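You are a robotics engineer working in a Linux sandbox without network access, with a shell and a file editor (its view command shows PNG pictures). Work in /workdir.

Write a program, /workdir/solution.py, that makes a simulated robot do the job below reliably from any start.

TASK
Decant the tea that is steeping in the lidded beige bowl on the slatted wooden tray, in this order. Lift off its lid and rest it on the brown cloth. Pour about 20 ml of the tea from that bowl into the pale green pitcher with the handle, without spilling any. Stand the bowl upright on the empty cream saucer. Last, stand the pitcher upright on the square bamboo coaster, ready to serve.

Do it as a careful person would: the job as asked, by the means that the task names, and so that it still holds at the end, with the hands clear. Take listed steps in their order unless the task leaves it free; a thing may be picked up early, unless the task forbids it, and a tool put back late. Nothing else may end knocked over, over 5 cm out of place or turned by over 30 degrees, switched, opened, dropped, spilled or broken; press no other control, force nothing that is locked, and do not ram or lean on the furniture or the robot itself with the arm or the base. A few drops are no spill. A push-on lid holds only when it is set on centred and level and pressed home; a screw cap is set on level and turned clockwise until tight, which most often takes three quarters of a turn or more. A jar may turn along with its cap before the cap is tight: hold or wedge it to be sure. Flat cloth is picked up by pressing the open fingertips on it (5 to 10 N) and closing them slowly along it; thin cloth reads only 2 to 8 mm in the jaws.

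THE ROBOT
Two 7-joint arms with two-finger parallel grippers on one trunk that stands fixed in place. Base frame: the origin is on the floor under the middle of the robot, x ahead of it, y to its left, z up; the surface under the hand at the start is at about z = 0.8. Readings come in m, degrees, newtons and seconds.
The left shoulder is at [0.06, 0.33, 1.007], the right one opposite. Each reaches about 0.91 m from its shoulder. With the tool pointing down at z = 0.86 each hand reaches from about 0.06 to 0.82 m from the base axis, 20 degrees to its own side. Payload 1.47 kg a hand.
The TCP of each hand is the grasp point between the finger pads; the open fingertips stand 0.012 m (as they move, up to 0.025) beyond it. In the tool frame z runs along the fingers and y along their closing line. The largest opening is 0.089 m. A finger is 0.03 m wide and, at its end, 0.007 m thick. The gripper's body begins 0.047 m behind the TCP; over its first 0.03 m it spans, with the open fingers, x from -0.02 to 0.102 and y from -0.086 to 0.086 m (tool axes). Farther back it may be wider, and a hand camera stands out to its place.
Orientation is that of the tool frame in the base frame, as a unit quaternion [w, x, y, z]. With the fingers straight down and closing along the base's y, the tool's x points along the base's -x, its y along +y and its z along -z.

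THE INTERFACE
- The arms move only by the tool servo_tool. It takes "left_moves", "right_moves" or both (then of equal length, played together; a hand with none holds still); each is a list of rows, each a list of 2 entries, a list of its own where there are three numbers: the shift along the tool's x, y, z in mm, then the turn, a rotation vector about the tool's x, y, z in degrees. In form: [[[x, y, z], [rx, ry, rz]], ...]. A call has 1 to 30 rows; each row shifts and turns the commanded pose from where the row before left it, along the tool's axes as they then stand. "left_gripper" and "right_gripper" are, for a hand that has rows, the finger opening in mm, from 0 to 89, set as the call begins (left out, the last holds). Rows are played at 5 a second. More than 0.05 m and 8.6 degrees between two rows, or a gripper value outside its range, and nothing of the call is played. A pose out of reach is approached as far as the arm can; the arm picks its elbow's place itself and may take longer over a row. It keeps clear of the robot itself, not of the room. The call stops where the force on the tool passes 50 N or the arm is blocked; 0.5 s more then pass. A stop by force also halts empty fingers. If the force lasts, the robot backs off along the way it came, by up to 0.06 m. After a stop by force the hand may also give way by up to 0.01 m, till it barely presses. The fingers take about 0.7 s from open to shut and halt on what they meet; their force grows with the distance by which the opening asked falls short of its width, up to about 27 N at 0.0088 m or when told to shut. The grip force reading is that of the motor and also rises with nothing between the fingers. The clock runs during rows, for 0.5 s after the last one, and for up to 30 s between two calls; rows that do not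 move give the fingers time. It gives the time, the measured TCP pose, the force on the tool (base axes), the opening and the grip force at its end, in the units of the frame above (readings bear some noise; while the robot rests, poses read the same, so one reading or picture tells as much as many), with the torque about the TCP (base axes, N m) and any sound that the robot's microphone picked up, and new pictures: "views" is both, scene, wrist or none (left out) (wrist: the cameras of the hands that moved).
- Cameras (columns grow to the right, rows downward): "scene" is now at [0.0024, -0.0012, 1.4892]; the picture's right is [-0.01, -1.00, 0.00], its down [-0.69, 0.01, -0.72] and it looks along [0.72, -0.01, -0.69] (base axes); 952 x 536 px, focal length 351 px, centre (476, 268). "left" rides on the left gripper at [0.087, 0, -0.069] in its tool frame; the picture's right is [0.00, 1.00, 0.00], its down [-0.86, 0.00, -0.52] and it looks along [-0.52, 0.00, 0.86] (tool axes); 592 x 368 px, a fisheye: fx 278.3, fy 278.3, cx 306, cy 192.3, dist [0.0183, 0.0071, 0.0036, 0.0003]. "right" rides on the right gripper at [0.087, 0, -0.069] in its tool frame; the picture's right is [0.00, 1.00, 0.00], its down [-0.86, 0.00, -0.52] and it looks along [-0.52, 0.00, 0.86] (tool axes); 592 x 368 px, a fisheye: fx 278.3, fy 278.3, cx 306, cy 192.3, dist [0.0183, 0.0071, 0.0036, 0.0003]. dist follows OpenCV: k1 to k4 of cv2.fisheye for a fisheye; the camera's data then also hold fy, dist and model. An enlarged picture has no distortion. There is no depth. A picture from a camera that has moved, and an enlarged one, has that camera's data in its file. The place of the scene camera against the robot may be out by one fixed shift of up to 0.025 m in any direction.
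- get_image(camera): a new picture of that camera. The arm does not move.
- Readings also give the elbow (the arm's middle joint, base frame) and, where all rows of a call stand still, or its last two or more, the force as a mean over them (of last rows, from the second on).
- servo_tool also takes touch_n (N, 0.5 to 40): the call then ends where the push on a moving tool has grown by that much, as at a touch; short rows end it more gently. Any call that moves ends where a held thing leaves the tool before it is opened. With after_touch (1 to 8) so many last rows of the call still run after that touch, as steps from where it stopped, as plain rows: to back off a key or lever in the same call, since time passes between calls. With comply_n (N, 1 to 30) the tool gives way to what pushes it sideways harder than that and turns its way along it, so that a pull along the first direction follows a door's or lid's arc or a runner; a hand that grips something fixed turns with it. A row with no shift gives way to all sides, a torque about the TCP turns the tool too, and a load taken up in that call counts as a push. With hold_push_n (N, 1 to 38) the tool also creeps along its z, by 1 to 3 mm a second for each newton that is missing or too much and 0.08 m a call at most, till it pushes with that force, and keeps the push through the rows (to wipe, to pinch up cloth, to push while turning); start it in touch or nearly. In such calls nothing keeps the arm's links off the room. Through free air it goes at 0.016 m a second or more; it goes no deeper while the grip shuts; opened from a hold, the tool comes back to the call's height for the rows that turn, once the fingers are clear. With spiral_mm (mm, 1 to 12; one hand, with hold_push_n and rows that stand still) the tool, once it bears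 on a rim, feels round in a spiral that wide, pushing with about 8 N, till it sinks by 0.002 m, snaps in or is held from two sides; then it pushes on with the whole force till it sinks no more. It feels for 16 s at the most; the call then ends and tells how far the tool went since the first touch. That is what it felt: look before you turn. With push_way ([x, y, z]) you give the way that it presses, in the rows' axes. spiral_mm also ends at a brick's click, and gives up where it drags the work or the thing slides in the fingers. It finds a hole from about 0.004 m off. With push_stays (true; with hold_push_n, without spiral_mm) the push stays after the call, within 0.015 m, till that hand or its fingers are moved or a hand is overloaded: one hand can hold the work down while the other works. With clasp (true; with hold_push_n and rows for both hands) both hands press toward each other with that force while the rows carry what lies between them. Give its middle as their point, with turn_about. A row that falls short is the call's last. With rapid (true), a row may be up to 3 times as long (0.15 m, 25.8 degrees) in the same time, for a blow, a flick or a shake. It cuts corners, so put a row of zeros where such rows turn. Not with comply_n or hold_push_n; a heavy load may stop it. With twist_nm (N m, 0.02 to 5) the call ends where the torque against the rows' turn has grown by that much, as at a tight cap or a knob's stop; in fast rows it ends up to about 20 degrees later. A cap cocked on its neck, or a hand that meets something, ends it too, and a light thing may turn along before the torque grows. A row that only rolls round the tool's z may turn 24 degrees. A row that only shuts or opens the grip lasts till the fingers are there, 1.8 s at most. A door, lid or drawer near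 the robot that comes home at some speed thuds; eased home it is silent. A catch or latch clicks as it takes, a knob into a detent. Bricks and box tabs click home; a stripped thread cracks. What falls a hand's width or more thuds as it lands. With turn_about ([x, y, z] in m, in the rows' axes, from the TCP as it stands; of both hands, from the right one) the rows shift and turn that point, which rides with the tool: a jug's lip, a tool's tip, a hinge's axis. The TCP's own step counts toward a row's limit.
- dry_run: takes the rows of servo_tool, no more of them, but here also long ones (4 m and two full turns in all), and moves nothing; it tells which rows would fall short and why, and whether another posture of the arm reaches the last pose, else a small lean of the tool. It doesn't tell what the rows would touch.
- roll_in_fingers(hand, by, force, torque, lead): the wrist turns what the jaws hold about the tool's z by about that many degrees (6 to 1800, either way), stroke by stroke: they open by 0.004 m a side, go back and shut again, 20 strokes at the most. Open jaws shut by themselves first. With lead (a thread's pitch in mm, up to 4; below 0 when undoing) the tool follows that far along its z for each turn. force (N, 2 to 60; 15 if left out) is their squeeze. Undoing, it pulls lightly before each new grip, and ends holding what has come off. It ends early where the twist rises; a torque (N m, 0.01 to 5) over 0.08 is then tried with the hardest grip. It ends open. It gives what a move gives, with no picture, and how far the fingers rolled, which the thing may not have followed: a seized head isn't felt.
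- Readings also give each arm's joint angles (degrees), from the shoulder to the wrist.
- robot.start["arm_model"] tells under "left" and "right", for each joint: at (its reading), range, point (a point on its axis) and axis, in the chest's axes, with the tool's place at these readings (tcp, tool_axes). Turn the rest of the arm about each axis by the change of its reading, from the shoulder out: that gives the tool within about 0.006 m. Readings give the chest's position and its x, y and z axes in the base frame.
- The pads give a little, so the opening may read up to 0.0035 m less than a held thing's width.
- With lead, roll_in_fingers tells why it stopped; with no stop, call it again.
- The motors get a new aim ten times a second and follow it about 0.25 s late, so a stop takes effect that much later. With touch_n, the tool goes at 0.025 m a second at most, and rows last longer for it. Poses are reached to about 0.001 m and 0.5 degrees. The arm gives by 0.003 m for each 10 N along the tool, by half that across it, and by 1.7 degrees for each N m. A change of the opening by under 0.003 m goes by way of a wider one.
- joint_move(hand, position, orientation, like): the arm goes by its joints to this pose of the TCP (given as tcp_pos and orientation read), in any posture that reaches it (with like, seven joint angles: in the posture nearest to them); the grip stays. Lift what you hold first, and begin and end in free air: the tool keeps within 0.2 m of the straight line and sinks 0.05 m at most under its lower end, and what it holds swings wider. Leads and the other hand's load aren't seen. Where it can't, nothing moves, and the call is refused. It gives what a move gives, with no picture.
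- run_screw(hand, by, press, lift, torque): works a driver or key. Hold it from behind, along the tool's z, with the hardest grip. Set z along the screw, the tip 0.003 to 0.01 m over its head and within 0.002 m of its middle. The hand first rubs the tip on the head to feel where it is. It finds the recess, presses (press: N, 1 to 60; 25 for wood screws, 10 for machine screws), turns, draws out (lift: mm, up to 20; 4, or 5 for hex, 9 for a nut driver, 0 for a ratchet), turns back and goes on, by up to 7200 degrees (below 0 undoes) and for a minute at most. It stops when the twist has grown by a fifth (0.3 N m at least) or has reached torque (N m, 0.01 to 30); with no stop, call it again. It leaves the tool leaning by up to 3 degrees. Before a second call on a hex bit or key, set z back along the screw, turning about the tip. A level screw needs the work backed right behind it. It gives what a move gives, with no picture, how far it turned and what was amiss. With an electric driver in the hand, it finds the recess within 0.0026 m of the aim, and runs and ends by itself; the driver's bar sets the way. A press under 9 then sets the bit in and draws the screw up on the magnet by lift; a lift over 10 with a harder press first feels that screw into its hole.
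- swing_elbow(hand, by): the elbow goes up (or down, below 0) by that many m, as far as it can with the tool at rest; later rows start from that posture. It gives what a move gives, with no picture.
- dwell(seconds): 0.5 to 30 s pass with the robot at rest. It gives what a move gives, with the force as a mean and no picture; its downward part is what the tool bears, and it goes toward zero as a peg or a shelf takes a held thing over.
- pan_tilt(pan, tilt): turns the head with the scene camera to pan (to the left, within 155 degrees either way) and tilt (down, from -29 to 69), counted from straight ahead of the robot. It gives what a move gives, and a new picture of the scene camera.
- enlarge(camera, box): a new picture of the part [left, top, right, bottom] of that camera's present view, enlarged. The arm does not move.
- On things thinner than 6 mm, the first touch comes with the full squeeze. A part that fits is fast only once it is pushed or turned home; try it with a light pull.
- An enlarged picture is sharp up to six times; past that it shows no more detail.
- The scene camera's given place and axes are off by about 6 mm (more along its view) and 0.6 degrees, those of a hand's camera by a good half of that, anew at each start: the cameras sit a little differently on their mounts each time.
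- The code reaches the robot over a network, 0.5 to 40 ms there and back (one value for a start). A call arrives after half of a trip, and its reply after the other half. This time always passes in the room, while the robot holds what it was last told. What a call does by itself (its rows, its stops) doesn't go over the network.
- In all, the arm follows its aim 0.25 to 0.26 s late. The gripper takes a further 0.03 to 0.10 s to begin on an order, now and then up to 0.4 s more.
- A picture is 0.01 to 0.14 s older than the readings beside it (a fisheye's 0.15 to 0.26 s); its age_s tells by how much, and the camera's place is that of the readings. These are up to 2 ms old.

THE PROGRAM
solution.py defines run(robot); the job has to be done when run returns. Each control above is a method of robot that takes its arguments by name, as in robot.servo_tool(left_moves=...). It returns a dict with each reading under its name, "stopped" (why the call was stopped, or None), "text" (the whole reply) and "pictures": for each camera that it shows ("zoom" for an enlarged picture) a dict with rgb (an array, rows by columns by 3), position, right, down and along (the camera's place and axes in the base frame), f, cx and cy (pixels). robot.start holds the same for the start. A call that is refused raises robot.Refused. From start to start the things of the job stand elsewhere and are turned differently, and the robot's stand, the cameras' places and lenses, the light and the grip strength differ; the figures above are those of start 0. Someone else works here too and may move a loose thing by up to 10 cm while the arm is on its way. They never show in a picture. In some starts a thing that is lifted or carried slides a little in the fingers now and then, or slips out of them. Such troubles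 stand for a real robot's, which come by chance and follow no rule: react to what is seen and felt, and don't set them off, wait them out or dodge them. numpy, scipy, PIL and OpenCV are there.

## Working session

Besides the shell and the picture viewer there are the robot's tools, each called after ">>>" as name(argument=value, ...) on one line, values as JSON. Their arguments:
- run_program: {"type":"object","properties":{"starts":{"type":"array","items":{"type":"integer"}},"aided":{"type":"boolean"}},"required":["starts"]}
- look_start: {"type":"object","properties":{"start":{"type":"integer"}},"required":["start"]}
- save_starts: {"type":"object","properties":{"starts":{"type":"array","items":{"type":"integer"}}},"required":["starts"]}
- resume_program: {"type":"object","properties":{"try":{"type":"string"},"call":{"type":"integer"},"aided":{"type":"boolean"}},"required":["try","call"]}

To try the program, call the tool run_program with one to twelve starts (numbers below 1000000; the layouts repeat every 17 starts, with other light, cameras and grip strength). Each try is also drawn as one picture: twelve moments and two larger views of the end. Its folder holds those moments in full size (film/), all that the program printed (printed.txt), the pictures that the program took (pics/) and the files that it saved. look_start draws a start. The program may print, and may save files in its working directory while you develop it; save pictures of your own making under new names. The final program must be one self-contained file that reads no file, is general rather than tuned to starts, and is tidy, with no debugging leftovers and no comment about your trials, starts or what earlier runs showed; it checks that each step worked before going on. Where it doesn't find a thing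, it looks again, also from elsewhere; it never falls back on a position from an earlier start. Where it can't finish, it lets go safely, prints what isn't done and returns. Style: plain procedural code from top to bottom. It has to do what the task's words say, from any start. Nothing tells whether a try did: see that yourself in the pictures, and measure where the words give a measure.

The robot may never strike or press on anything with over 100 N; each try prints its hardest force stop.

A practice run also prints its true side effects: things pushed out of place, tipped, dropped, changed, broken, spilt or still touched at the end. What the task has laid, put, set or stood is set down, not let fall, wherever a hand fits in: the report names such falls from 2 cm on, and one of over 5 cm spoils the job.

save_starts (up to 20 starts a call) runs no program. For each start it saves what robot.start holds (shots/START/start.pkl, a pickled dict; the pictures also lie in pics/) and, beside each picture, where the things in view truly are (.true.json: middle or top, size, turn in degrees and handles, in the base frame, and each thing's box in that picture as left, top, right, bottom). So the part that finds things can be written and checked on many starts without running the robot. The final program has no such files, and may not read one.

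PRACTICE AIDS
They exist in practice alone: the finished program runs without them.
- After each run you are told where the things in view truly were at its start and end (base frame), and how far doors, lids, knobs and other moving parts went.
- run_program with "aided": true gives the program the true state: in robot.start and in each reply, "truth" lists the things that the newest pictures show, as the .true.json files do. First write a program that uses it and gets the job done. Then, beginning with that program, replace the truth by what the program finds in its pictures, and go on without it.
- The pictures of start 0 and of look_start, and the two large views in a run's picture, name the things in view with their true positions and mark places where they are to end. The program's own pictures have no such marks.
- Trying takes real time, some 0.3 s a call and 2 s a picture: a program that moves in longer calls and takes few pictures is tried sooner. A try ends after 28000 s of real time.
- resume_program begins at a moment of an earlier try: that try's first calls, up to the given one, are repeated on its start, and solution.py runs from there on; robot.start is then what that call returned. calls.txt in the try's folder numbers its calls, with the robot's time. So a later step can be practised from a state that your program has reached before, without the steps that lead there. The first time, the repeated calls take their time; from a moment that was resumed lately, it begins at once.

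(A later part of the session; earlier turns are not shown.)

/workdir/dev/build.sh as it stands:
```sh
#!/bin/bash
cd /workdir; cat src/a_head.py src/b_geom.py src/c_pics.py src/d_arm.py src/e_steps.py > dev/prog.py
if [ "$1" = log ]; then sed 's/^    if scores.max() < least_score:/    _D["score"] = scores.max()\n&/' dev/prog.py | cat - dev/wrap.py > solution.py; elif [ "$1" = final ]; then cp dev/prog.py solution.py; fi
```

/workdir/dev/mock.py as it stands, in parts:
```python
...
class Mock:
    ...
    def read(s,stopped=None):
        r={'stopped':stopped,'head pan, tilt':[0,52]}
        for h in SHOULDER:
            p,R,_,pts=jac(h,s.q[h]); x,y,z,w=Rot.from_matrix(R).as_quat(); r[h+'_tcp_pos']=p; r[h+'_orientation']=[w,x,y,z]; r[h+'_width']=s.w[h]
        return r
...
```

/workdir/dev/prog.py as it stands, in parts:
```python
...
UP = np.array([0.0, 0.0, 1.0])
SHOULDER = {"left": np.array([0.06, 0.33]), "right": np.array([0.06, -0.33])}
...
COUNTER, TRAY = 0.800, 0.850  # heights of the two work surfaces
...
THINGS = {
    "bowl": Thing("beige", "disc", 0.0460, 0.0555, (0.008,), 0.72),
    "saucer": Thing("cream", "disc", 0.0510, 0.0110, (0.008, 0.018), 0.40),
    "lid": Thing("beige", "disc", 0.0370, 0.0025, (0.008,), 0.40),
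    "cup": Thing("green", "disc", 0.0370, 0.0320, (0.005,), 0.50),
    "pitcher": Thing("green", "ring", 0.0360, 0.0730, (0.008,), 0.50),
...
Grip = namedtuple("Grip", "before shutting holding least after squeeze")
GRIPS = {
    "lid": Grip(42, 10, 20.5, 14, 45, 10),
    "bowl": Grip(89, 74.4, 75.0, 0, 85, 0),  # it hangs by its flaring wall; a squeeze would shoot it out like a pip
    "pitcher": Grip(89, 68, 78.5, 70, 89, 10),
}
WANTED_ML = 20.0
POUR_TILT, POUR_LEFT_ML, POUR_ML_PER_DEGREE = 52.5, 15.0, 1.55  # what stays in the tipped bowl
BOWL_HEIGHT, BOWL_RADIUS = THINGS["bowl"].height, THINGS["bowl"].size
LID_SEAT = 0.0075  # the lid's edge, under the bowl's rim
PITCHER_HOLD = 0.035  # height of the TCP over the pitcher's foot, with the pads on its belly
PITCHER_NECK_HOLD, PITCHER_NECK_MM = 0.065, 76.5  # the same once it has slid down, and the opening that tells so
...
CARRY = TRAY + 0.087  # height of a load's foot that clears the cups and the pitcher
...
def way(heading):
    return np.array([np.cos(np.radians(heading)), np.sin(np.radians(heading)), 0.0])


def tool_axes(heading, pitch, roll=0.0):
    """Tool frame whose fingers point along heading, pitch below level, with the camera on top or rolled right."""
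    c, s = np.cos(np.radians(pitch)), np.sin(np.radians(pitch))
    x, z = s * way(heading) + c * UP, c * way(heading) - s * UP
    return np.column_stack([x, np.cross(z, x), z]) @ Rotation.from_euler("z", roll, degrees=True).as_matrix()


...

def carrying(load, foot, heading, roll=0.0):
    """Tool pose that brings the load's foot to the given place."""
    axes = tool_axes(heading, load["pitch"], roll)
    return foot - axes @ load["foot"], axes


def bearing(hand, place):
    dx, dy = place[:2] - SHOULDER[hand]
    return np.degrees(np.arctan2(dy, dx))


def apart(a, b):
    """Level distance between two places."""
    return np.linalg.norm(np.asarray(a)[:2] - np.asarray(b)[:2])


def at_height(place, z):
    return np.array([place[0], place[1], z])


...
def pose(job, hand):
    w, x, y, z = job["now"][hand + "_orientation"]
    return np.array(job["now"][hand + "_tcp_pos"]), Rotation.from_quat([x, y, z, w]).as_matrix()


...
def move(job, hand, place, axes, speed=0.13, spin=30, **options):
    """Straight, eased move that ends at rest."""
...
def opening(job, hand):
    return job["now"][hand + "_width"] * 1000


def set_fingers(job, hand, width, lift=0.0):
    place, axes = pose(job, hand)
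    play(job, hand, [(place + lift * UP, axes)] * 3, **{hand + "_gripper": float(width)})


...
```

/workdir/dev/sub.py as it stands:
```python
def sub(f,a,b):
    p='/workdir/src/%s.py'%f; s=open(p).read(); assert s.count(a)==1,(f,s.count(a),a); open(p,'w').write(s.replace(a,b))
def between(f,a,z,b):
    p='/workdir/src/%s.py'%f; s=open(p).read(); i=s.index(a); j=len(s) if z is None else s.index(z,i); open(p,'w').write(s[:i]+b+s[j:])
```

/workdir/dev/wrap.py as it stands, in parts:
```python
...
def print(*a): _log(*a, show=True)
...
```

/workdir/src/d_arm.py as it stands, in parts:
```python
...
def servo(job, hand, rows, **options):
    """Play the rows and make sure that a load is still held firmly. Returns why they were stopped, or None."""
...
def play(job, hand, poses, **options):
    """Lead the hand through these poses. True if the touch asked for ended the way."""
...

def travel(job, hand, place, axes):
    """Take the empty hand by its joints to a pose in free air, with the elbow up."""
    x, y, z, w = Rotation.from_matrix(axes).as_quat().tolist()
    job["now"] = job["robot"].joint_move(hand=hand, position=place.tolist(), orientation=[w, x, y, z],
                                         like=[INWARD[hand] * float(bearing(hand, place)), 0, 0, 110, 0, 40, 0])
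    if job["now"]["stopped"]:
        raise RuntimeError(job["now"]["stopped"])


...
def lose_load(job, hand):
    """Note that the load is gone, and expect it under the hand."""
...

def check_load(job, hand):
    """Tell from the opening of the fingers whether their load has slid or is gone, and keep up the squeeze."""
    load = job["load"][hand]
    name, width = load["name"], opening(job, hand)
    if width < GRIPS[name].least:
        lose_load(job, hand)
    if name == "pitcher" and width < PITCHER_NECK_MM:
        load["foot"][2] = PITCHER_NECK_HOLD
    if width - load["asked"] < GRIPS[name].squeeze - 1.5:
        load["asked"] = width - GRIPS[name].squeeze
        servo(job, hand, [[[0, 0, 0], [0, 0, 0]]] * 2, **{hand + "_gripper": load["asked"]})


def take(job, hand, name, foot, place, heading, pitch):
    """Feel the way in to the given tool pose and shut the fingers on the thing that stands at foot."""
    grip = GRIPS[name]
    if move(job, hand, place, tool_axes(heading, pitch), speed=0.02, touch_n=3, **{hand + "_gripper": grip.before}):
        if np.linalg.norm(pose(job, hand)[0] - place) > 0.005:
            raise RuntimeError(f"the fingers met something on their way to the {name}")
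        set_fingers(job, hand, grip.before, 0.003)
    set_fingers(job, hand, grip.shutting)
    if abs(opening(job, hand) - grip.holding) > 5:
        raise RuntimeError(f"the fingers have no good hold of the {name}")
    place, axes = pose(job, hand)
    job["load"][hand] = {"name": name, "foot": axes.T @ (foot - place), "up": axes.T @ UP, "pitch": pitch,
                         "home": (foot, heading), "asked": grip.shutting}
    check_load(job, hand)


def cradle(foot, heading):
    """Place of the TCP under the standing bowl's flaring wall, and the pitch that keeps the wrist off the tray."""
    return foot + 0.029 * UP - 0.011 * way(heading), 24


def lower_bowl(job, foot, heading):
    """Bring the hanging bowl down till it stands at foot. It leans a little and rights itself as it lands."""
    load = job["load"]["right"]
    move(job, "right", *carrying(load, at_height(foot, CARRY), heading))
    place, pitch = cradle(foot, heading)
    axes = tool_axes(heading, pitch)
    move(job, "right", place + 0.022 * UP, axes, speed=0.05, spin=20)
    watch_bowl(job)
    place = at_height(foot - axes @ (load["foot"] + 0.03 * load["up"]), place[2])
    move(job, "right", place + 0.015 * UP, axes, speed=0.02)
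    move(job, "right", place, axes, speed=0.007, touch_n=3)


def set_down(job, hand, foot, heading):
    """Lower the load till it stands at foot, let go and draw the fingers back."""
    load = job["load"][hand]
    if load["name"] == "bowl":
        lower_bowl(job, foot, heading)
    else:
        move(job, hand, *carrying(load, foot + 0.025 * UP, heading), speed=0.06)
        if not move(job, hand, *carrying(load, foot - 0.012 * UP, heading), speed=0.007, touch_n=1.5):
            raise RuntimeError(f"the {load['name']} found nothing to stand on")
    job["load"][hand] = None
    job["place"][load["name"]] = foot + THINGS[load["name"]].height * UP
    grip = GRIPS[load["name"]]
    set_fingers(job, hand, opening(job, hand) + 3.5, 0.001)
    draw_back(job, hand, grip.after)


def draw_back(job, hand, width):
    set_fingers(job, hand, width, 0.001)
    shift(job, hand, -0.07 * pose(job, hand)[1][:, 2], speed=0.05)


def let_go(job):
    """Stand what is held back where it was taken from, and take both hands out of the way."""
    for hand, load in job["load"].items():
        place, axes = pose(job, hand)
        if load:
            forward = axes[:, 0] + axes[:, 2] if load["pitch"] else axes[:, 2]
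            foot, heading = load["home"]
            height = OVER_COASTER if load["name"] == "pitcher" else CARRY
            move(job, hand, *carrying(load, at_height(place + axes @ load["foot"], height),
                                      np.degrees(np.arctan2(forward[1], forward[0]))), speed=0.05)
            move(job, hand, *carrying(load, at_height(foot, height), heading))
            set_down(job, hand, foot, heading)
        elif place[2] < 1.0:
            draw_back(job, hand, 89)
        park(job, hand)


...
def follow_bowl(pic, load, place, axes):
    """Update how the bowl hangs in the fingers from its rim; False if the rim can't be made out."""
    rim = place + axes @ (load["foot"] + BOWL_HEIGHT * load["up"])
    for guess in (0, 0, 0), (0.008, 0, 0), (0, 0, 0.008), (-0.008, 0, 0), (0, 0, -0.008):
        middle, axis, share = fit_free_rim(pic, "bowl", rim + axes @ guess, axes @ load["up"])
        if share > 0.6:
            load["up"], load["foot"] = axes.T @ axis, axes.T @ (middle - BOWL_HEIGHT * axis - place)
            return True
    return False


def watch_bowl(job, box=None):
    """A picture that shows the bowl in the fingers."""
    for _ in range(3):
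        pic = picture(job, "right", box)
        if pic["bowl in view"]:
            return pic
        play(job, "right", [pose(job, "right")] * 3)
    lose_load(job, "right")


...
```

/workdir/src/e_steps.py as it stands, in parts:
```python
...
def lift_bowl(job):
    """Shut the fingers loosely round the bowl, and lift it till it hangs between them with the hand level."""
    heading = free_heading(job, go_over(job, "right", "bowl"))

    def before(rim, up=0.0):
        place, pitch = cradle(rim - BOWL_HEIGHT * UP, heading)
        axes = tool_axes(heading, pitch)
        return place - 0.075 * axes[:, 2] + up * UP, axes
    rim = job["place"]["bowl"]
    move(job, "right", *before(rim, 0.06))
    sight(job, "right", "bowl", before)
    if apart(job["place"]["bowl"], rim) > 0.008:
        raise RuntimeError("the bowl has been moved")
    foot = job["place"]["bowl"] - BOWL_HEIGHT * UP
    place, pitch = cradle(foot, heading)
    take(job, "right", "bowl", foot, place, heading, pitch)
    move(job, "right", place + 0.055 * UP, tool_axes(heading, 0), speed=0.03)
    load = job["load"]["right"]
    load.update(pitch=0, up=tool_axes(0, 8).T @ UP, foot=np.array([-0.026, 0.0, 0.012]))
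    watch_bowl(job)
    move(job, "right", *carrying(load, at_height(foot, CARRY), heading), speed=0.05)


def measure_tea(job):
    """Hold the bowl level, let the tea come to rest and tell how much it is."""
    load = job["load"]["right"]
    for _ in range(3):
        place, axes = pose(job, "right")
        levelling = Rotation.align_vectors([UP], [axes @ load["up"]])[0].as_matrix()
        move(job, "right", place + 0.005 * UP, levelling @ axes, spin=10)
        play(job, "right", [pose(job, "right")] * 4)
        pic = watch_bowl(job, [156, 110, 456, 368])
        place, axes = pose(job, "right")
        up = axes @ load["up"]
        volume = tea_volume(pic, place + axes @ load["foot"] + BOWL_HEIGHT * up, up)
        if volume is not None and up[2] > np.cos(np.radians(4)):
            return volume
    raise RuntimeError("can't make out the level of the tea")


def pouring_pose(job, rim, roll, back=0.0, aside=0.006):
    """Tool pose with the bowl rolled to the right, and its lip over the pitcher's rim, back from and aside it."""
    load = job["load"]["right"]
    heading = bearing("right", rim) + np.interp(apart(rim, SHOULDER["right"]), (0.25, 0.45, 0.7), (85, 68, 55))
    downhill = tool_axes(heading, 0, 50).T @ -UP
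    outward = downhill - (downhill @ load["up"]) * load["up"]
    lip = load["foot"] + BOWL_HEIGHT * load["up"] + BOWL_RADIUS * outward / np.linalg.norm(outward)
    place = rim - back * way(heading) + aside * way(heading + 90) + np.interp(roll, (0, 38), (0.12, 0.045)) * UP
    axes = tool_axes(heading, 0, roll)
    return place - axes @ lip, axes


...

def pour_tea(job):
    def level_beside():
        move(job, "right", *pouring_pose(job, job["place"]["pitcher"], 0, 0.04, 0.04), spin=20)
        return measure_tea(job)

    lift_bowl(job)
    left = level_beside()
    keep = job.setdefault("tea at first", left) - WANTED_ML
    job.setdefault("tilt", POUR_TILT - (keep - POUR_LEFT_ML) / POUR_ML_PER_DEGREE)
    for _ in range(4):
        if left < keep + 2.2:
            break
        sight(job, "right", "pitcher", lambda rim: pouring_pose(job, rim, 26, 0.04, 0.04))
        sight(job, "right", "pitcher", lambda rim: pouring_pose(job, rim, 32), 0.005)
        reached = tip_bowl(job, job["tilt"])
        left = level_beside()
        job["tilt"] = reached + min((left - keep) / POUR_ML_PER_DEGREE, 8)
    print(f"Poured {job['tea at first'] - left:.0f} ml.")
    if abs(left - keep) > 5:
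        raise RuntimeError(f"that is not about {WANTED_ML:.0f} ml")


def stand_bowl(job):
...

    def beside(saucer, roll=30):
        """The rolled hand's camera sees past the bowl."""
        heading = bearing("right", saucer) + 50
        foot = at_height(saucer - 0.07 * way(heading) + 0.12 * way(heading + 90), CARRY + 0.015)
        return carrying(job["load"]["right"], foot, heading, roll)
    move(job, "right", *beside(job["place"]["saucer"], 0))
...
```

```bash
cd /workdir; cat > dev/ev.py <<'E'
import glob,re
for d in sorted(glob.glob('runs/0[23]*')):
    try: L=open(d+'/log.txt').read().splitlines()
    except: continue
    t0=None; w0=None; name=None; out=[]
    for l in L:
        m=re.match(r'([\d.]+) (\S+) [rl] \[.*\] ([\d.]+) ([\d.]+) +(.*)',l)
        if not m: continue
        t,wh,w,f,st=float(m[1]),m[2],float(m[3])*1000,float(m[4]),m[5]
        if 'take/set_fingers' in wh: t0,w0,name=t,w,('lid' if 'lid' in wh else 'pitcher' if 'stand_pitcher' in wh else 'bowl'); continue
        if 'set_fingers' in wh or 'travel' in wh or 'go_over' in wh: t0=None
        if t0 and (w>w0+3.5 or 'left the tool' in st): out.append('%s +%.0fs %.0f>%.0f f%.0f%s'%(name,t-t0,w0,w,f,' L' if 'left the' in st else ''))
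        if t0 and w<w0: w0=w
    if out: print(d[5:],' | '.join(out[:6]))
E
python dev/ev.py
```

```text
022_start46 pitcher +2s 74>55 f0 L
022_start54 bowl +44s 63>46 f0 L
022_start55 lid +5s 21>9 f0 L
022_start56 lid +4s 20>10 f0 L
026_start61 pitcher +5s 76>55 f0 L
026_start62 bowl +20s 66>45 f0 L
026_start63 bowl +22s 52>45 f0 L
032_start61 bowl +37s 75>82 f2
032_start62 bowl +34s 68>75 f0 L
035_start62 lid +2s 21>9 f0 L
035_start67 bowl +15s 70>67 f8 L | bowl +58s 72>71 f8 L | bowl +61s 68>59 f0 L
035_start68 bowl +27s 66>60 f0 L
039_start56 lid +2s 20>10 f0 L
```

```bash
cd /workdir; cat > dev/exp10.py <<'E'

H, O, PITCH, W = 0.0235, 0.012, 27, 72.0
def run(robot):
    job = {"robot": robot, "now": robot.start, "place": {}, "load": {"right": None, "left": None}}
    T = lambda n="gaiwan bowl": [t for t in job["now"]["truth"] if t["name"] == n][0]
    def state():
        p, R = pose(job, "right"); t = T()
        return np.r_[R.T @ (t["centre"] - p) * 1000, t["tilt"], opening(job, "right"), job["now"]["right_gripper_force"]]
    fmt = lambda s: "(%.0f %.0f %.0f t%.0f w%.1f f%.0f)" % tuple(s)
    p0, R0 = pose(job, "right"); hd = np.degrees(np.arctan2(R0[1, 2], R0[0, 2]))
    def go(p, R, tag, **k):
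        try: touched = move(job, "right", p, R, **k)
        except RuntimeError as e: print(str(e)[:70]); touched = None
        if tag: print(tag, fmt(state()), "z %.1f" % (pose(job, "right")[0][2] * 1000), touched or "")
    foot = at_height(robot.start["truth"] and [t for t in robot.start["truth"] if t["name"] == "gaiwan bowl"][0]["centre"], TRAY)
    p = foot + H * UP - O * way(hd); R = tool_axes(hd, PITCH)
    go(p - 0.06 * R[:, 2], R, "", right_gripper=89)
    go(p, R, "in", speed=0.02, touch_n=2)
    set_fingers(job, "right", W); print("shut", fmt(state()), job["now"]["right_force"])
    go(p + 0.012 * UP, R, "lift", speed=0.03)
    go(p + 0.06 * UP, tool_axes(hd, 0), "level", speed=0.03)
    go(p + 0.095 * UP, tool_axes(hd, 0), "", speed=0.05)
    q = p + [-0.25, -0.15, 0.095]
    go(q, tool_axes(hd, 0), "there")
    for a in (50, 50, 30, 0):
        go(q, tool_axes(hd, 0, a), "roll %d" % a, spin=15)
        set_fingers(job, "right", opening(job, "right") + 9.6); print("   open", fmt(state()))
        set_fingers(job, "right", W); s = state(); print("   shut", fmt(s))
        if s[0] < -30: return
        go(q, tool_axes(hd, 0), "   back", spin=15)
E
cat dev/prog.py dev/exp10.py > solution.py; sed -n 36,40p runs/039_start68/calls.txt
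```

```text
36 68.2 s servo_tool
37 70.1 s servo_tool
38 70.2 s get_image
39 75.5 s servo_tool
40 76.8 s servo_tool
```

>>> resume_program(try="039_start43", call=38, aided=true)

```text
start 43: the program ran to its end; ended at 107 s after 14 calls; force stops 0; side effects: gaiwan tipped; spilled 32 ml or g; spilled 32 ml, and the words allow no drop; gaiwan was dropped, not set down; something was spilt; picture: runs/041_start43/film.png
truly, at the start (base frame, m): gaiwan lid middle [0.724, -0.226, 0.909], turned -90.0 degrees; tea cloth middle [0.613, 0.232, 0.803]; gaiwan bowl middle [0.724, -0.226, 0.878], turned -90.0 degrees; tea pitcher middle [0.424, -0.274, 0.837], turned 88.0 degrees; gaiwan saucer middle [0.806, -0.202, 0.857], turned -90.0 degrees; bamboo coaster middle [0.421, -0.574, 0.804], turned -130.0 degrees; tea cup middle [0.66, -0.055, 0.866], turned -90.0 degrees; first tassel lock tip middle [0.585, -0.211, 0.841], turned to 1.1 degrees (shut -80.0, open 80.0); second tassel lock tip middle [0.587, -0.219, 0.843], turned to 0.1 degrees (shut -80.0, open 80.0); third tassel lock tip middle [0.586, -0.226, 0.842], turned to 0.1 degrees (shut -80.0, open 80.0); fourth tassel lock tip middle [0.589, -0.233, 0.842], turned to 0.0 degrees (shut -80.0, open 80.0); first tassel lock middle [0.619, -0.223, 0.857], turned to -0.1 degrees (shut -80.0, open 80.0); fifth tassel lock tip middle [0.588, -0.241, 0.84], turned to 0.0 degrees (shut -80.0, open 80.0); second tassel lock middle [0.619, -0.227, 0.858], turned to -0.1 degrees (shut -80.0, open 80.0); third tassel lock middle [0.618, -0.232, 0.858], turned to -0.1 degrees (shut -80.0, open 80.0); tea cup middle [0.685, -0.161, 0.866], turned -90.0 degrees
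truly, at the end (base frame, m): gaiwan lid middle [0.612, 0.234, 0.816], turned -55.0 degrees; tea cloth middle [0.613, 0.232, 0.803]; gaiwan bowl middle [0.508, -0.409, 0.83], turned -90.0 degrees; tea pitcher middle [0.424, -0.274, 0.837], turned 88.0 degrees; gaiwan saucer middle [0.807, -0.172, 0.857], turned -91.0 degrees; bamboo coaster middle [0.421, -0.574, 0.804], turned -130.0 degrees; fifth tassel lock tip middle [0.588, -0.241, 0.84], turned to 0.0 degrees (shut -80.0, open 80.0); fourth tassel lock tip middle [0.589, -0.233, 0.842], turned to -0.0 degrees (shut -80.0, open 80.0); third tassel lock tip middle [0.586, -0.226, 0.842], turned to 0.1 degrees (shut -80.0, open 80.0); fifth tassel lock middle [0.618, -0.241, 0.857], turned to -0.2 degrees (shut -80.0, open 80.0); fourth tassel lock middle [0.618, -0.237, 0.858], turned to -0.2 degrees (shut -80.0, open 80.0); second tassel lock tip middle [0.587, -0.219, 0.843], turned to 0.1 degrees (shut -80.0, open 80.0); third tassel lock middle [0.618, -0.232, 0.858], turned to -0.2 degrees (shut -80.0, open 80.0); second tassel lock middle [0.619, -0.227, 0.858], turned to -0.2 degrees (shut -80.0, open 80.0); first tassel lock tip middle [0.585, -0.211, 0.841], turned to 1.2 degrees (shut -80.0, open 80.0); first tassel lock middle [0.619, -0.223, 0.857], turned to -0.2 degrees (shut -80.0, open 80.0)
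truly, parts that move: first tassel lock tip turns from -80 (shut) to 80 (open) degrees: 1.1 at the start, 1.1 to 1.2 on the way, 1.2 at the end; second tassel lock tip turns from -80 (shut) to 80 (open) degrees: 0.1 at the start, 0.1 to 0.1 on the way, 0.1 at the end; third tassel lock tip turns from -80 (shut) to 80 (open) degrees: 0.1 at the start, 0.1 to 0.1 on the way, 0.1 at the end; fourth tassel lock tip turns from -80 (shut) to 80 (open) degrees: 0 at the start, 0 to 0 on the way, -0 at the end; first tassel lock turns from -80 (shut) to 80 (open) degrees: -0.1 at the start, -0.2 to -0.1 on the way, -0.2 at the end; fifth tassel lock tip turns from -80 (shut) to 80 (open) degrees: 0 at the start, 0 to 0 on the way, 0 at the end; second tassel lock turns from -80 (shut) to 80 (open) degrees: -0.1 at the start, -0.2 to -0.1 on the way, -0.2 at the end; third tassel lock turns from -80 (shut) to 80 (open) degrees: -0.1 at the start, -0.2 to -0.1 on the way, -0.2 at the end
in (10 -0 8 t0 w88.8 f0) z 872.9 
shut (10 -0 8 t0 w71.9 f0) [0.1, 0.5, -1.1]
lift (8 0 9 t3 w72.5 f1) z 885.3 
level (7 -0 9 t22 w72.5 f0) z 934.2 
there (8 -0 9 t21 w72.5 f1) z 968.5 
roll 50 (7 -0 9 t53 w72.5 f0) z 967.5 
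   open (-1 8 -1 t38 w82.6 f1)
   shut (3 2 2 t44 w74.5 f11)
   back (3 3 2 t6 w74.5 f11) z 967.4 
roll 50 (3 3 2 t44 w74.5 f11) z 968.4 
   open (-55 135 -9 t57 w83.5 f0)
   shut (-55 134 -5 t56 w71.8 f0)
```

```bash
cd /workdir; cat > dev/exp11.py <<'E'

def run(robot):
    job = {"robot": robot, "now": robot.start, "place": {}, "load": {"right": None, "left": None}}
    T = lambda n="gaiwan bowl": [t for t in job["now"]["truth"] if t["name"] == n][0]
    p0, R0 = pose(job, "right"); hd = np.degrees(np.arctan2(R0[1, 2], R0[0, 2]))
    foot = at_height(T()["centre"], TRAY)
    for PITCH in (30, 27, 24, 21):
        p = foot + 0.029 * UP - 0.012 * way(hd); R = tool_axes(hd, PITCH)
        move(job, "right", p, R, speed=0.03, right_gripper=89)
        set_fingers(job, "right", 76)
        t = move(job, "right", p - 0.014 * UP, R, speed=0.003, touch_n=2)
        q, Q = pose(job, "right")
        print(PITCH, t, np.round((q - foot) * 1000, 1), "pitch %.1f" % np.degrees(np.arcsin(-Q[2, 2])), job["now"]["right_force"], job["now"]["right_ft_torque"], T()["centre"])
        move(job, "right", q + 0.0015 * UP, R, speed=0.01)
        set_fingers(job, "right", 67)
        print("   z %.1f" % ((pose(job, "right")[0][2] - TRAY) * 1000), opening(job, "right"), job["now"]["right_gripper_force"], job["now"]["right_force"], T()["centre"])
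        set_fingers(job, "right", 80)
E
cat dev/prog.py dev/exp11.py > solution.py
```

```text
(no output)
```

>>> resume_program(try="039_start43", call=38, aided=true)

```text
start 43: the program ran to its end; ended at 117 s after 24 calls; force stops 0; side effects: none; picture: runs/042_start43/film.png
truly, at the start (base frame, m): gaiwan lid middle [0.724, -0.226, 0.909], turned -90.0 degrees; tea cloth middle [0.613, 0.232, 0.803]; gaiwan bowl middle [0.724, -0.226, 0.878], turned -90.0 degrees; tea pitcher middle [0.424, -0.274, 0.837], turned 88.0 degrees; gaiwan saucer middle [0.806, -0.202, 0.857], turned -90.0 degrees; bamboo coaster middle [0.421, -0.574, 0.804], turned -130.0 degrees; tea cup middle [0.66, -0.055, 0.866], turned -90.0 degrees; first tassel lock tip middle [0.585, -0.211, 0.841], turned to 1.1 degrees (shut -80.0, open 80.0); second tassel lock tip middle [0.587, -0.219, 0.843], turned to 0.1 degrees (shut -80.0, open 80.0); third tassel lock tip middle [0.586, -0.226, 0.842], turned to 0.1 degrees (shut -80.0, open 80.0); fourth tassel lock tip middle [0.589, -0.233, 0.842], turned to 0.0 degrees (shut -80.0, open 80.0); first tassel lock middle [0.619, -0.223, 0.857], turned to -0.1 degrees (shut -80.0, open 80.0); fifth tassel lock tip middle [0.588, -0.241, 0.84], turned to 0.0 degrees (shut -80.0, open 80.0); second tassel lock middle [0.619, -0.227, 0.858], turned to -0.1 degrees (shut -80.0, open 80.0); third tassel lock middle [0.618, -0.232, 0.858], turned to -0.1 degrees (shut -80.0, open 80.0); tea cup middle [0.685, -0.161, 0.866], turned -90.0 degrees
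truly, at the end (base frame, m): gaiwan lid middle [0.612, 0.234, 0.816], turned -55.0 degrees; tea cloth middle [0.613, 0.232, 0.803]; gaiwan bowl middle [0.725, -0.226, 0.878], turned -92.0 degrees; tea pitcher middle [0.424, -0.274, 0.837], turned 88.0 degrees; gaiwan saucer middle [0.807, -0.172, 0.857], turned -91.0 degrees; bamboo coaster middle [0.421, -0.574, 0.804], turned -130.0 degrees; fifth charm coin middle [0.715, -0.268, 0.852], turned to -0.0 degrees (shut -25.0, open 25.0); fourth charm coin middle [0.701, -0.264, 0.852], turned to 0.0 degrees (shut -25.0, open 25.0); sixth charm coin middle [0.729, -0.273, 0.851], turned to -0.0 degrees (shut -25.0, open 25.0); coin charm middle [0.689, -0.257, 0.853], turned -90.0 degrees; second charm coin middle [0.675, -0.252, 0.852], turned to -0.0 degrees (shut -25.0, open 25.0); first charm coin middle [0.663, -0.245, 0.852], turned to -0.0 degrees (shut -25.0, open 25.0); charm knot middle [0.756, -0.287, 0.852], turned to -0.0 degrees (shut -70.0, open 70.0); tassel middle [0.645, -0.239, 0.858], turned to 0.8 degrees (shut -70.0, open 70.0); tea cup middle [0.685, -0.161, 0.866], turned -90.0 degrees; drip pan middle [0.752, -0.166, 0.822], turned -90.0 degrees
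truly, parts that move: first tassel lock tip turns from -80 (shut) to 80 (open) degrees: 1.1 at the start, 1.1 to 1.1 on the way, 1.1 at the end; second tassel lock tip turns from -80 (shut) to 80 (open) degrees: 0.1 at the start, 0.1 to 0.1 on the way, 0.1 at the end; third tassel lock tip turns from -80 (shut) to 80 (open) degrees: 0.1 at the start, 0.1 to 0.1 on the way, 0.1 at the end; fourth tassel lock tip turns from -80 (shut) to 80 (open) degrees: 0 at the start, 0 to 0 on the way, 0 at the end; first tassel lock turns from -80 (shut) to 80 (open) degrees: -0.1 at the start, -0.1 to -0.1 on the way, -0.1 at the end; fifth tassel lock tip turns from -80 (shut) to 80 (open) degrees: 0 at the start, 0 to 0 on the way, 0 at the end; second tassel lock turns from -80 (shut) to 80 (open) degrees: -0.1 at the start, -0.1 to -0.1 on the way, -0.1 at the end; third tassel lock turns from -80 (shut) to 80 (open) degrees: -0.1 at the start, -0.1 to -0.1 on the way, -0.1 at the end
30 True [ -4.1 -11.4  21.4] pitch 29.9 [-1.2, 0.0, 1.3] [0.01, 0.04, 0.02] [0.724, -0.226, 0.878]
   z 22.3 69.5 11.3 [0.2, -1.2, -0.4] [0.724, -0.226, 0.878]
27 True [ -4.4 -11.9  21.1] pitch 27.1 [0.2, -0.1, 1.2] [-0.01, 0.01, 0.01] [0.724, -0.226, 0.878]
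   z 22.0 70.4 11.2 [-0.6, -0.2, -0.6] [0.724, -0.226, 0.878]
24 True [ -3.3 -10.5  20.9] pitch 24.0 [-0.7, -0.4, -0.2] [-0.01, -0.01, 0.0] [0.724, -0.226, 0.878]
   z 21.8 69.7 11.0 [-0.1, 0.4, 0.3] [0.725, -0.226, 0.878]
21 True [ -3.2 -12.1  25.5] pitch 21.3 [-0.6, -0.1, 0.1] [-0.02, 0.01, -0.04] [0.725, -0.226, 0.878]
   z 27.2 73.1 26.9 [0.6, 0.1, 0.3] [0.725, -0.226, 0.878]
```

```bash
cd /workdir; cat > dev/exp10.py <<'E'

H, O, PITCH, W = 0.0225, 0.013, 27, 70.6
CASES = [(12, 54), (12, 30), (12, 0), (12, 54), (0, 48), (12, 44), (27, 0), (20, 56)]
def run(robot):
    job = {"robot": robot, "now": robot.start, "place": {}, "load": {"right": None, "left": None}}
    T = lambda n="gaiwan bowl": [t for t in job["now"]["truth"] if t["name"] == n][0]
    def state():
        p, R = pose(job, "right"); t = T()
        return np.r_[R.T @ (t["centre"] - p) * 1000, t["tilt"], opening(job, "right"), job["now"]["right_gripper_force"]]
    fmt = lambda s: "(%.0f %.0f %.0f t%.0f w%.1f f%.0f)" % tuple(s)
    p0, R0 = pose(job, "right"); hd = np.degrees(np.arctan2(R0[1, 2], R0[0, 2]))
    out = []
    def go(p, R, tag, **k):
        try: touched = move(job, "right", p, R, **k)
        except RuntimeError as e: out.append(str(e)[:50]); touched = None
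        if tag: out.append(tag + fmt(state()) + ("T" if touched else ""))
    for pitch, roll in CASES:
        foot = at_height(T()["centre"], TRAY)
        p = foot + H * UP - O * way(hd); R = tool_axes(hd, PITCH)
        go(p + 0.006 * UP, R, "", speed=0.03, right_gripper=89)
        go(p, R, "", speed=0.02, touch_n=2)
        set_fingers(job, "right", W); out.append("z%.1f" % (pose(job, "right")[0][2] * 1000) + fmt(state()))
        go(p + 0.05 * UP, tool_axes(hd, pitch), "", speed=0.03)
        go(p + 0.095 * UP, tool_axes(hd, pitch), "up", speed=0.05)
        go(p + 0.095 * UP, tool_axes(hd, pitch, roll), "roll", spin=15)
        set_fingers(job, "right", opening(job, "right") + 9.6); out.append("OPEN" + fmt(state()))
        set_fingers(job, "right", W); s = state(); out.append("shut" + fmt(s))
        if s[0] > -30:
            go(p + 0.095 * UP, tool_axes(hd, pitch), "back", spin=15)
            go(p + 0.03 * UP, R, "", speed=0.05)
            go(p + 0.006 * UP, R, "down", speed=0.01, touch_n=2)
            set_fingers(job, "right", opening(job, "right") + 3.5); set_fingers(job, "right", 85); out.append("rel" + fmt(state()))
        print(pitch, roll, *out); out.clear()
        if s[0] < -30: return
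E
cat dev/prog.py dev/exp10.py > solution.py
```

```text
(no output)
```

>>> resume_program(try="039_start43", call=38, aided=true)

```text
start 43: the program ran to its end; ended at 308 s after 104 calls; force stops 0; side effects: spilled 3 ml, and the words allow no drop; gaiwan is still touched; something was spilt; picture: runs/043_start43/film.png
truly, at the start (base frame, m): gaiwan lid middle [0.724, -0.226, 0.909], turned -90.0 degrees; tea cloth middle [0.613, 0.232, 0.803]; gaiwan bowl middle [0.724, -0.226, 0.878], turned -90.0 degrees; tea pitcher middle [0.424, -0.274, 0.837], turned 88.0 degrees; gaiwan saucer middle [0.806, -0.202, 0.857], turned -90.0 degrees; bamboo coaster middle [0.421, -0.574, 0.804], turned -130.0 degrees; tea cup middle [0.66, -0.055, 0.866], turned -90.0 degrees; first tassel lock tip middle [0.585, -0.211, 0.841], turned to 1.1 degrees (shut -80.0, open 80.0); second tassel lock tip middle [0.587, -0.219, 0.843], turned to 0.1 degrees (shut -80.0, open 80.0); third tassel lock tip middle [0.586, -0.226, 0.842], turned to 0.1 degrees (shut -80.0, open 80.0); fourth tassel lock tip middle [0.589, -0.233, 0.842], turned to 0.0 degrees (shut -80.0, open 80.0); first tassel lock middle [0.619, -0.223, 0.857], turned to -0.1 degrees (shut -80.0, open 80.0); fifth tassel lock tip middle [0.588, -0.241, 0.84], turned to 0.0 degrees (shut -80.0, open 80.0); second tassel lock middle [0.619, -0.227, 0.858], turned to -0.1 degrees (shut -80.0, open 80.0); third tassel lock middle [0.618, -0.232, 0.858], turned to -0.1 degrees (shut -80.0, open 80.0); tea cup middle [0.685, -0.161, 0.866], turned -90.0 degrees
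truly, at the end (base frame, m): gaiwan lid middle [0.612, 0.234, 0.816], turned -55.0 degrees; tea cloth middle [0.613, 0.232, 0.803]; gaiwan bowl middle [0.719, -0.29, 0.881], turned -76.0 degrees; tea pitcher middle [0.424, -0.274, 0.837], turned 88.0 degrees; gaiwan saucer middle [0.807, -0.172, 0.857], turned -91.0 degrees; bamboo coaster middle [0.421, -0.574, 0.804], turned -130.0 degrees; fifth charm coin middle [0.714, -0.25, 0.852], turned to -0.1 degrees (shut -25.0, open 25.0); fourth charm coin middle [0.699, -0.248, 0.852], turned to 0.1 degrees (shut -25.0, open 25.0); coin charm middle [0.686, -0.242, 0.853], turned -82.0 degrees; second charm coin middle [0.672, -0.239, 0.852], turned to 0.4 degrees (shut -25.0, open 25.0); charm loop middle [0.79, -0.277, 0.851], turned to -0.2 degrees (shut -100.0, open 100.0); first charm coin middle [0.659, -0.234, 0.852], turned to -0.6 degrees (shut -25.0, open 25.0); tassel middle [0.64, -0.231, 0.859], turned to -2.9 degrees (shut -70.0, open 70.0); fifth tassel lock middle [0.614, -0.236, 0.857], turned to 4.5 degrees (shut -80.0, open 80.0); fourth tassel lock middle [0.614, -0.232, 0.858], turned to 4.5 degrees (shut -80.0, open 80.0); third tassel lock middle [0.613, -0.227, 0.858], turned to 4.6 degrees (shut -80.0, open 80.0)
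truly, parts that move: first tassel lock tip turns from -80 (shut) to 80 (open) degrees: 1.1 at the start, 1.1 to 1.1 on the way, 1.1 at the end; second tassel lock tip turns from -80 (shut) to 80 (open) degrees: 0.1 at the start, 0.1 to 0.1 on the way, 0.1 at the end; third tassel lock tip turns from -80 (shut) to 80 (open) degrees: 0.1 at the start, 0.1 to 0.1 on the way, 0.1 at the end; fourth tassel lock tip turns from -80 (shut) to 80 (open) degrees: 0 at the start, 0 to 0 on the way, 0 at the end; first tassel lock turns from -80 (shut) to 80 (open) degrees: -0.1 at the start, -0.1 to -0.1 on the way, -0.1 at the end; fifth tassel lock tip turns from -80 (shut) to 80 (open) degrees: 0 at the start, 0 to 0 on the way, 0 at the end; second tassel lock turns from -80 (shut) to 80 (open) degrees: -0.1 at the start, -0.1 to -0.1 on the way, -0.1 at the end; third tassel lock turns from -80 (shut) to 80 (open) degrees: -0.1 at the start, -0.1 to 4.6 on the way, 4.6 at the end
12 54 z871.8(11 -0 8 t0 w70.9 f0) up(9 -0 9 t11 w71.5 f1) roll(9 0 9 t53 w71.5 f0) OPEN(1 7 5 t42 w81.8 f1) shut(4 3 8 t47 w74.9 f16) back(4 3 8 t10 w74.9 f16) down(6 2 8 t23 w73.4 f12)T rel(1 2 4 t11 w85.0 f0)
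12 30 z872.4(10 1 6 t4 w70.7 f0) up(9 0 7 t11 w71.1 f0) roll(8 1 7 t28 w71.1 f0) OPEN(-0 7 3 t22 w81.4 f1) shut(2 3 6 t26 w75.4 f19) back(2 2 5 t12 w75.4 f18) down(3 2 6 t27 w74.3 f16)T rel(1 2 3 t18 w85.0 f0)
12 0 z876.0(8 0 6 t9 w71.2 f1) up(8 -0 6 t6 w71.2 f1) roll(9 -0 6 t6 w71.2 f1) OPEN(-4 -0 4 t9 w80.7 f1) shut(-2 -0 5 t8 w77.4 f27) back(5 0 5 t8 w73.0 f12) down(5 -0 6 t22 w73.0 f12)T rel(3 1 3 t15 w84.9 f0)
12 54 z875.7(13 1 14 t10 w71.4 f2) up(8 1 13 t8 w71.4 f1) roll(7 1 13 t52 w71.4 f1) OPEN(1 8 12 t42 w81.8 f1) shut(4 3 13 t47 w74.5 f14) back(4 3 14 t11 w74.5 f14) down(8 1 13 t22 w71.7 f6)T rel(5 4 12 t17 w84.4 f0)
0 48 z875.7(13 -2 11 t14 w71.4 f2) up(8 -1 10 t6 w70.6 f1) roll(8 -0 10 t51 w70.6 f0) OPEN(-1 6 6 t38 w80.5 f1) shut(2 2 8 t42 w74.9 f16) back(2 3 8 t6 w74.9 f17) down(4 2 8 t27 w73.9 f13)T rel(-1 5 4 t14 w85.1 f0)
12 44 z871.6(14 0 7 t10 w70.8 f0) up(8 -0 8 t8 w71.6 f5) roll(9 -1 7 t45 w71.6 f6) OPEN(0 7 4 t33 w81.3 f1) shut(3 2 6 t38 w75.1 f18) back(5 1 7 t7 w73.2 f11) down(5 1 6 t21 w73.2 f11)T rel(3 0 4 t14 w84.8 f0)
27 0 z876.1(5 -0 7 t0 w73.7 f11) up(5 -0 6 t1 w73.7 f12) roll(6 0 6 t0 w73.7 f12) OPEN(-6 1 11 t14 w84.5 f3) shut(-1 0 15 t14 w77.4 f27) back(-1 0 15 t14 w77.4 f27) down(-1 -0 14 t14 w77.4 f27)T rel(-5 -1 10 t8 w84.6 f0)
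20 56 z873.5(8 -0 6 t0 w71.5 f2) up(8 0 6 t7 w71.5 f1) roll(9 0 6 t52 w71.5 f1) OPEN(-0 7 5 t44 w82.0 f1) shut(4 3 7 t50 w74.8 f15) back(4 3 7 t16 w74.8 f15) down(5 2 7 t25 w72.8 f6)T rel(2 1 5 t12 w84.3 f0)
```

```bash
cd /workdir; cp -r src dev/src_039; cat > /tmp/ed.py <<'E'
exec(open('/workdir/dev/sub.py').read())
sub('a_head','Grip(89, 74.4, 75.0, 0, 85, 0)','Grip(89, 70.6, 71.0, 0, 85, 0)')
sub('a_head','52.5, 15.0, 1.55','51.7, 15.0, 1.55')
sub('a_head','''LID_SEAT =''','''BOWL_SUNK_MM = 76.5  # widest opening in which the bowl is left to hang once it has sunk
LID_SEAT =''')
between('d_arm','def check_load','def take','''def check_load(job, hand):
    """Tell from the opening of the fingers whether their load has slid or is gone, and adapt the squeeze."""
    load = job["load"][hand]
    name, width, asked = load["name"], opening(job, hand), load["asked"]
    if width < GRIPS[name].least:
        lose_load(job, hand)
    if name == "pitcher" and width < PITCHER_NECK_MM:
        load["foot"][2] = PITCHER_NECK_HOLD
    if name == "bowl" and width > asked + 3.5:
        asked = min(width, BOWL_SUNK_MM)
    elif width < asked + GRIPS[name].squeeze - 1.5:
        asked = width - GRIPS[name].squeeze
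    if asked != load["asked"]:
        load["asked"] = asked
        servo(job, hand, [[[0, 0, 0], [0, 0, 0]]] * 2, **{hand + "_gripper": asked})


''')
between('d_arm','def cradle','def draw_back','''def cradle(foot, heading):
    """Place and pitch of the hand that has the standing bowl low between its fingers, just clear of the tray."""
    return foot + 0.0228 * UP - 0.013 * way(heading), 27


def lower_bowl(job, foot, heading):
    """Bring the bowl down at foot as far as the fingers clear a saucer, then ease them till it stands."""
    load, axes = job["load"]["right"], tool_axes(heading, 24)
    move(job, "right", *carrying(load, at_height(foot, CARRY), heading))
    move(job, "right", foot + 0.025 * UP - axes @ load["foot"], axes, speed=0.05, spin=20)
    watch_bowl(job)
    place = at_height(foot - axes @ (load["foot"] + 0.03 * load["up"]), foot[2] + 0.027)
    move(job, "right", at_height(place, pose(job, "right")[0][2] - 0.008), axes, speed=0.02)
    for _ in range(3):
        touched = move(job, "right", place, axes, speed=0.007, touch_n=2)
        job["load"]["right"] = None
        set_fingers(job, "right", min(opening(job, "right") + 3.5, 85))
        if not touched or pose(job, "right")[0][2] < place[2] + 0.002:
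            return


def set_down(job, hand, foot, heading):
    """Lower the load till it stands at foot, let go and draw the fingers back."""
    load = job["load"][hand]
    if load["name"] == "bowl":
        lower_bowl(job, foot, heading)
    else:
        move(job, hand, *carrying(load, foot + 0.025 * UP, heading), speed=0.06)
        if not move(job, hand, *carrying(load, foot - 0.012 * UP, heading), speed=0.007, touch_n=1.5):
            raise RuntimeError(f"the {load['name']} found nothing to stand on")
    job["load"][hand] = None
    job["place"][load["name"]] = foot + THINGS[load["name"]].height * UP
    set_fingers(job, hand, min(opening(job, hand) + 3.5, 89), 0.001)
    draw_back(job, hand, GRIPS[load["name"]].after)


''')
sub('d_arm','''forward = axes[:, 0] + axes[:, 2] if load["pitch"] else axes[:, 2]''','''forward = axes @ tool_axes(0, load["pitch"])[0]''')
sub('d_arm','''axes.T @ (middle - BOWL_HEIGHT * axis - place)
''','''axes.T @ (middle - BOWL_HEIGHT * axis - place)
            lean = np.degrees(np.arcsin(-load["up"][2]))
            load["pitch"] = np.clip(0.55 * lean, 0, 15)  # bowl nearly level, and no slope down to the fingertips
''')
sub('e_steps','''    """Shut the fingers loosely round the bowl, and lift it till it hangs between them with the hand level."""''','''    """Shut the fingers loosely round the bowl and lift it, so that it hangs between them."""''')
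between('e_steps','    move(job, "right", place + 0.055 * UP, tool_axes(heading, 0)','def measure_tea','''    move(job, "right", place + 0.045 * UP, tool_axes(heading, pitch / 2), speed=0.03)
    watch_bowl(job)
    move(job, "right", *carrying(job["load"]["right"], at_height(foot, CARRY), heading), speed=0.05)


''')
between('e_steps','def pouring_pose','def pour_tea','''def pouring_pose(job, rim, tilt, back=0.0, aside=0.006):
    """Tool pose with the bowl tipped to the right by tilt, and its lip over the pitcher's rim or off to a side."""
    load = job["load"]["right"]
    heading = bearing("right", rim) + np.interp(apart(rim, SHOULDER["right"]), (0.25, 0.45, 0.7), (85, 68, 55))
    downhill = tool_axes(heading, load["pitch"], roll_for(load, 48)).T @ -UP
    outward = downhill - (downhill @ load["up"]) * load["up"]
    lip = load["foot"] + BOWL_HEIGHT * load["up"] + BOWL_RADIUS * outward / np.linalg.norm(outward)
    place = rim - back * way(heading) + aside * way(heading + 90) + np.interp(tilt, (0, 38), (0.12, 0.042)) * UP
    axes = tool_axes(heading, load["pitch"], roll_for(load, tilt))
    return place - axes @ lip, axes


def tip_bowl(job, steepest):
    """Tip the bowl over the pitcher in stages, watching how it hangs; returns the tilt that it reached."""
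    rim = job["place"]["pitcher"]
    for tilt in 38, steepest - 7, steepest - 3, steepest:
        move(job, "right", *pouring_pose(job, rim, tilt), spin=5)
        if tilt == steepest:
            rest(job, "right", 12)
        watch_bowl(job)
    reached = np.degrees(np.arccos(pose(job, "right")[1][2] @ job["load"]["right"]["up"]))
    move(job, "right", *pouring_pose(job, rim, 32), spin=15)
    rest(job, "right", 3)
    return reached


''')
sub('e_steps','''play(job, "right", [pose(job, "right")] * 4)''','''rest(job, "right", 4)''')
sub('d_arm','''play(job, "right", [pose(job, "right")] * 3)''','''rest(job, "right", 3)''')
sub('d_arm','''def travel(''','''def rest(job, hand, rows):
    play(job, hand, [pose(job, hand)] * rows)


def travel(''')
between('b_geom','def carrying','def bearing','''def roll_for(load, tilt):
    """Roll of the hand that tips its load to the right till it leans by tilt in all."""
    (x, y, z), pitch = load["up"], np.radians(load["pitch"])
    cosine = (np.cos(np.radians(tilt)) + z * np.sin(pitch)) / (np.cos(pitch) * np.hypot(x, y))
    return np.degrees(np.arccos(min(cosine, 1)) - np.arctan2(y, x))


def carrying(load, foot, heading, tilt=0.0):
    """Tool pose that brings the load's foot to the given place."""
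    axes = tool_axes(heading, load["pitch"], roll_for(load, tilt) if tilt else 0)
    return foot - axes @ load["foot"], axes


''')
sub('e_steps','def beside(saucer, roll=30):','def beside(saucer, tilt=30):')
sub('e_steps','foot, heading, roll)','foot, heading, tilt)')
E
python /tmp/ed.py; dev/build.sh log
```

```text
(no output)
```

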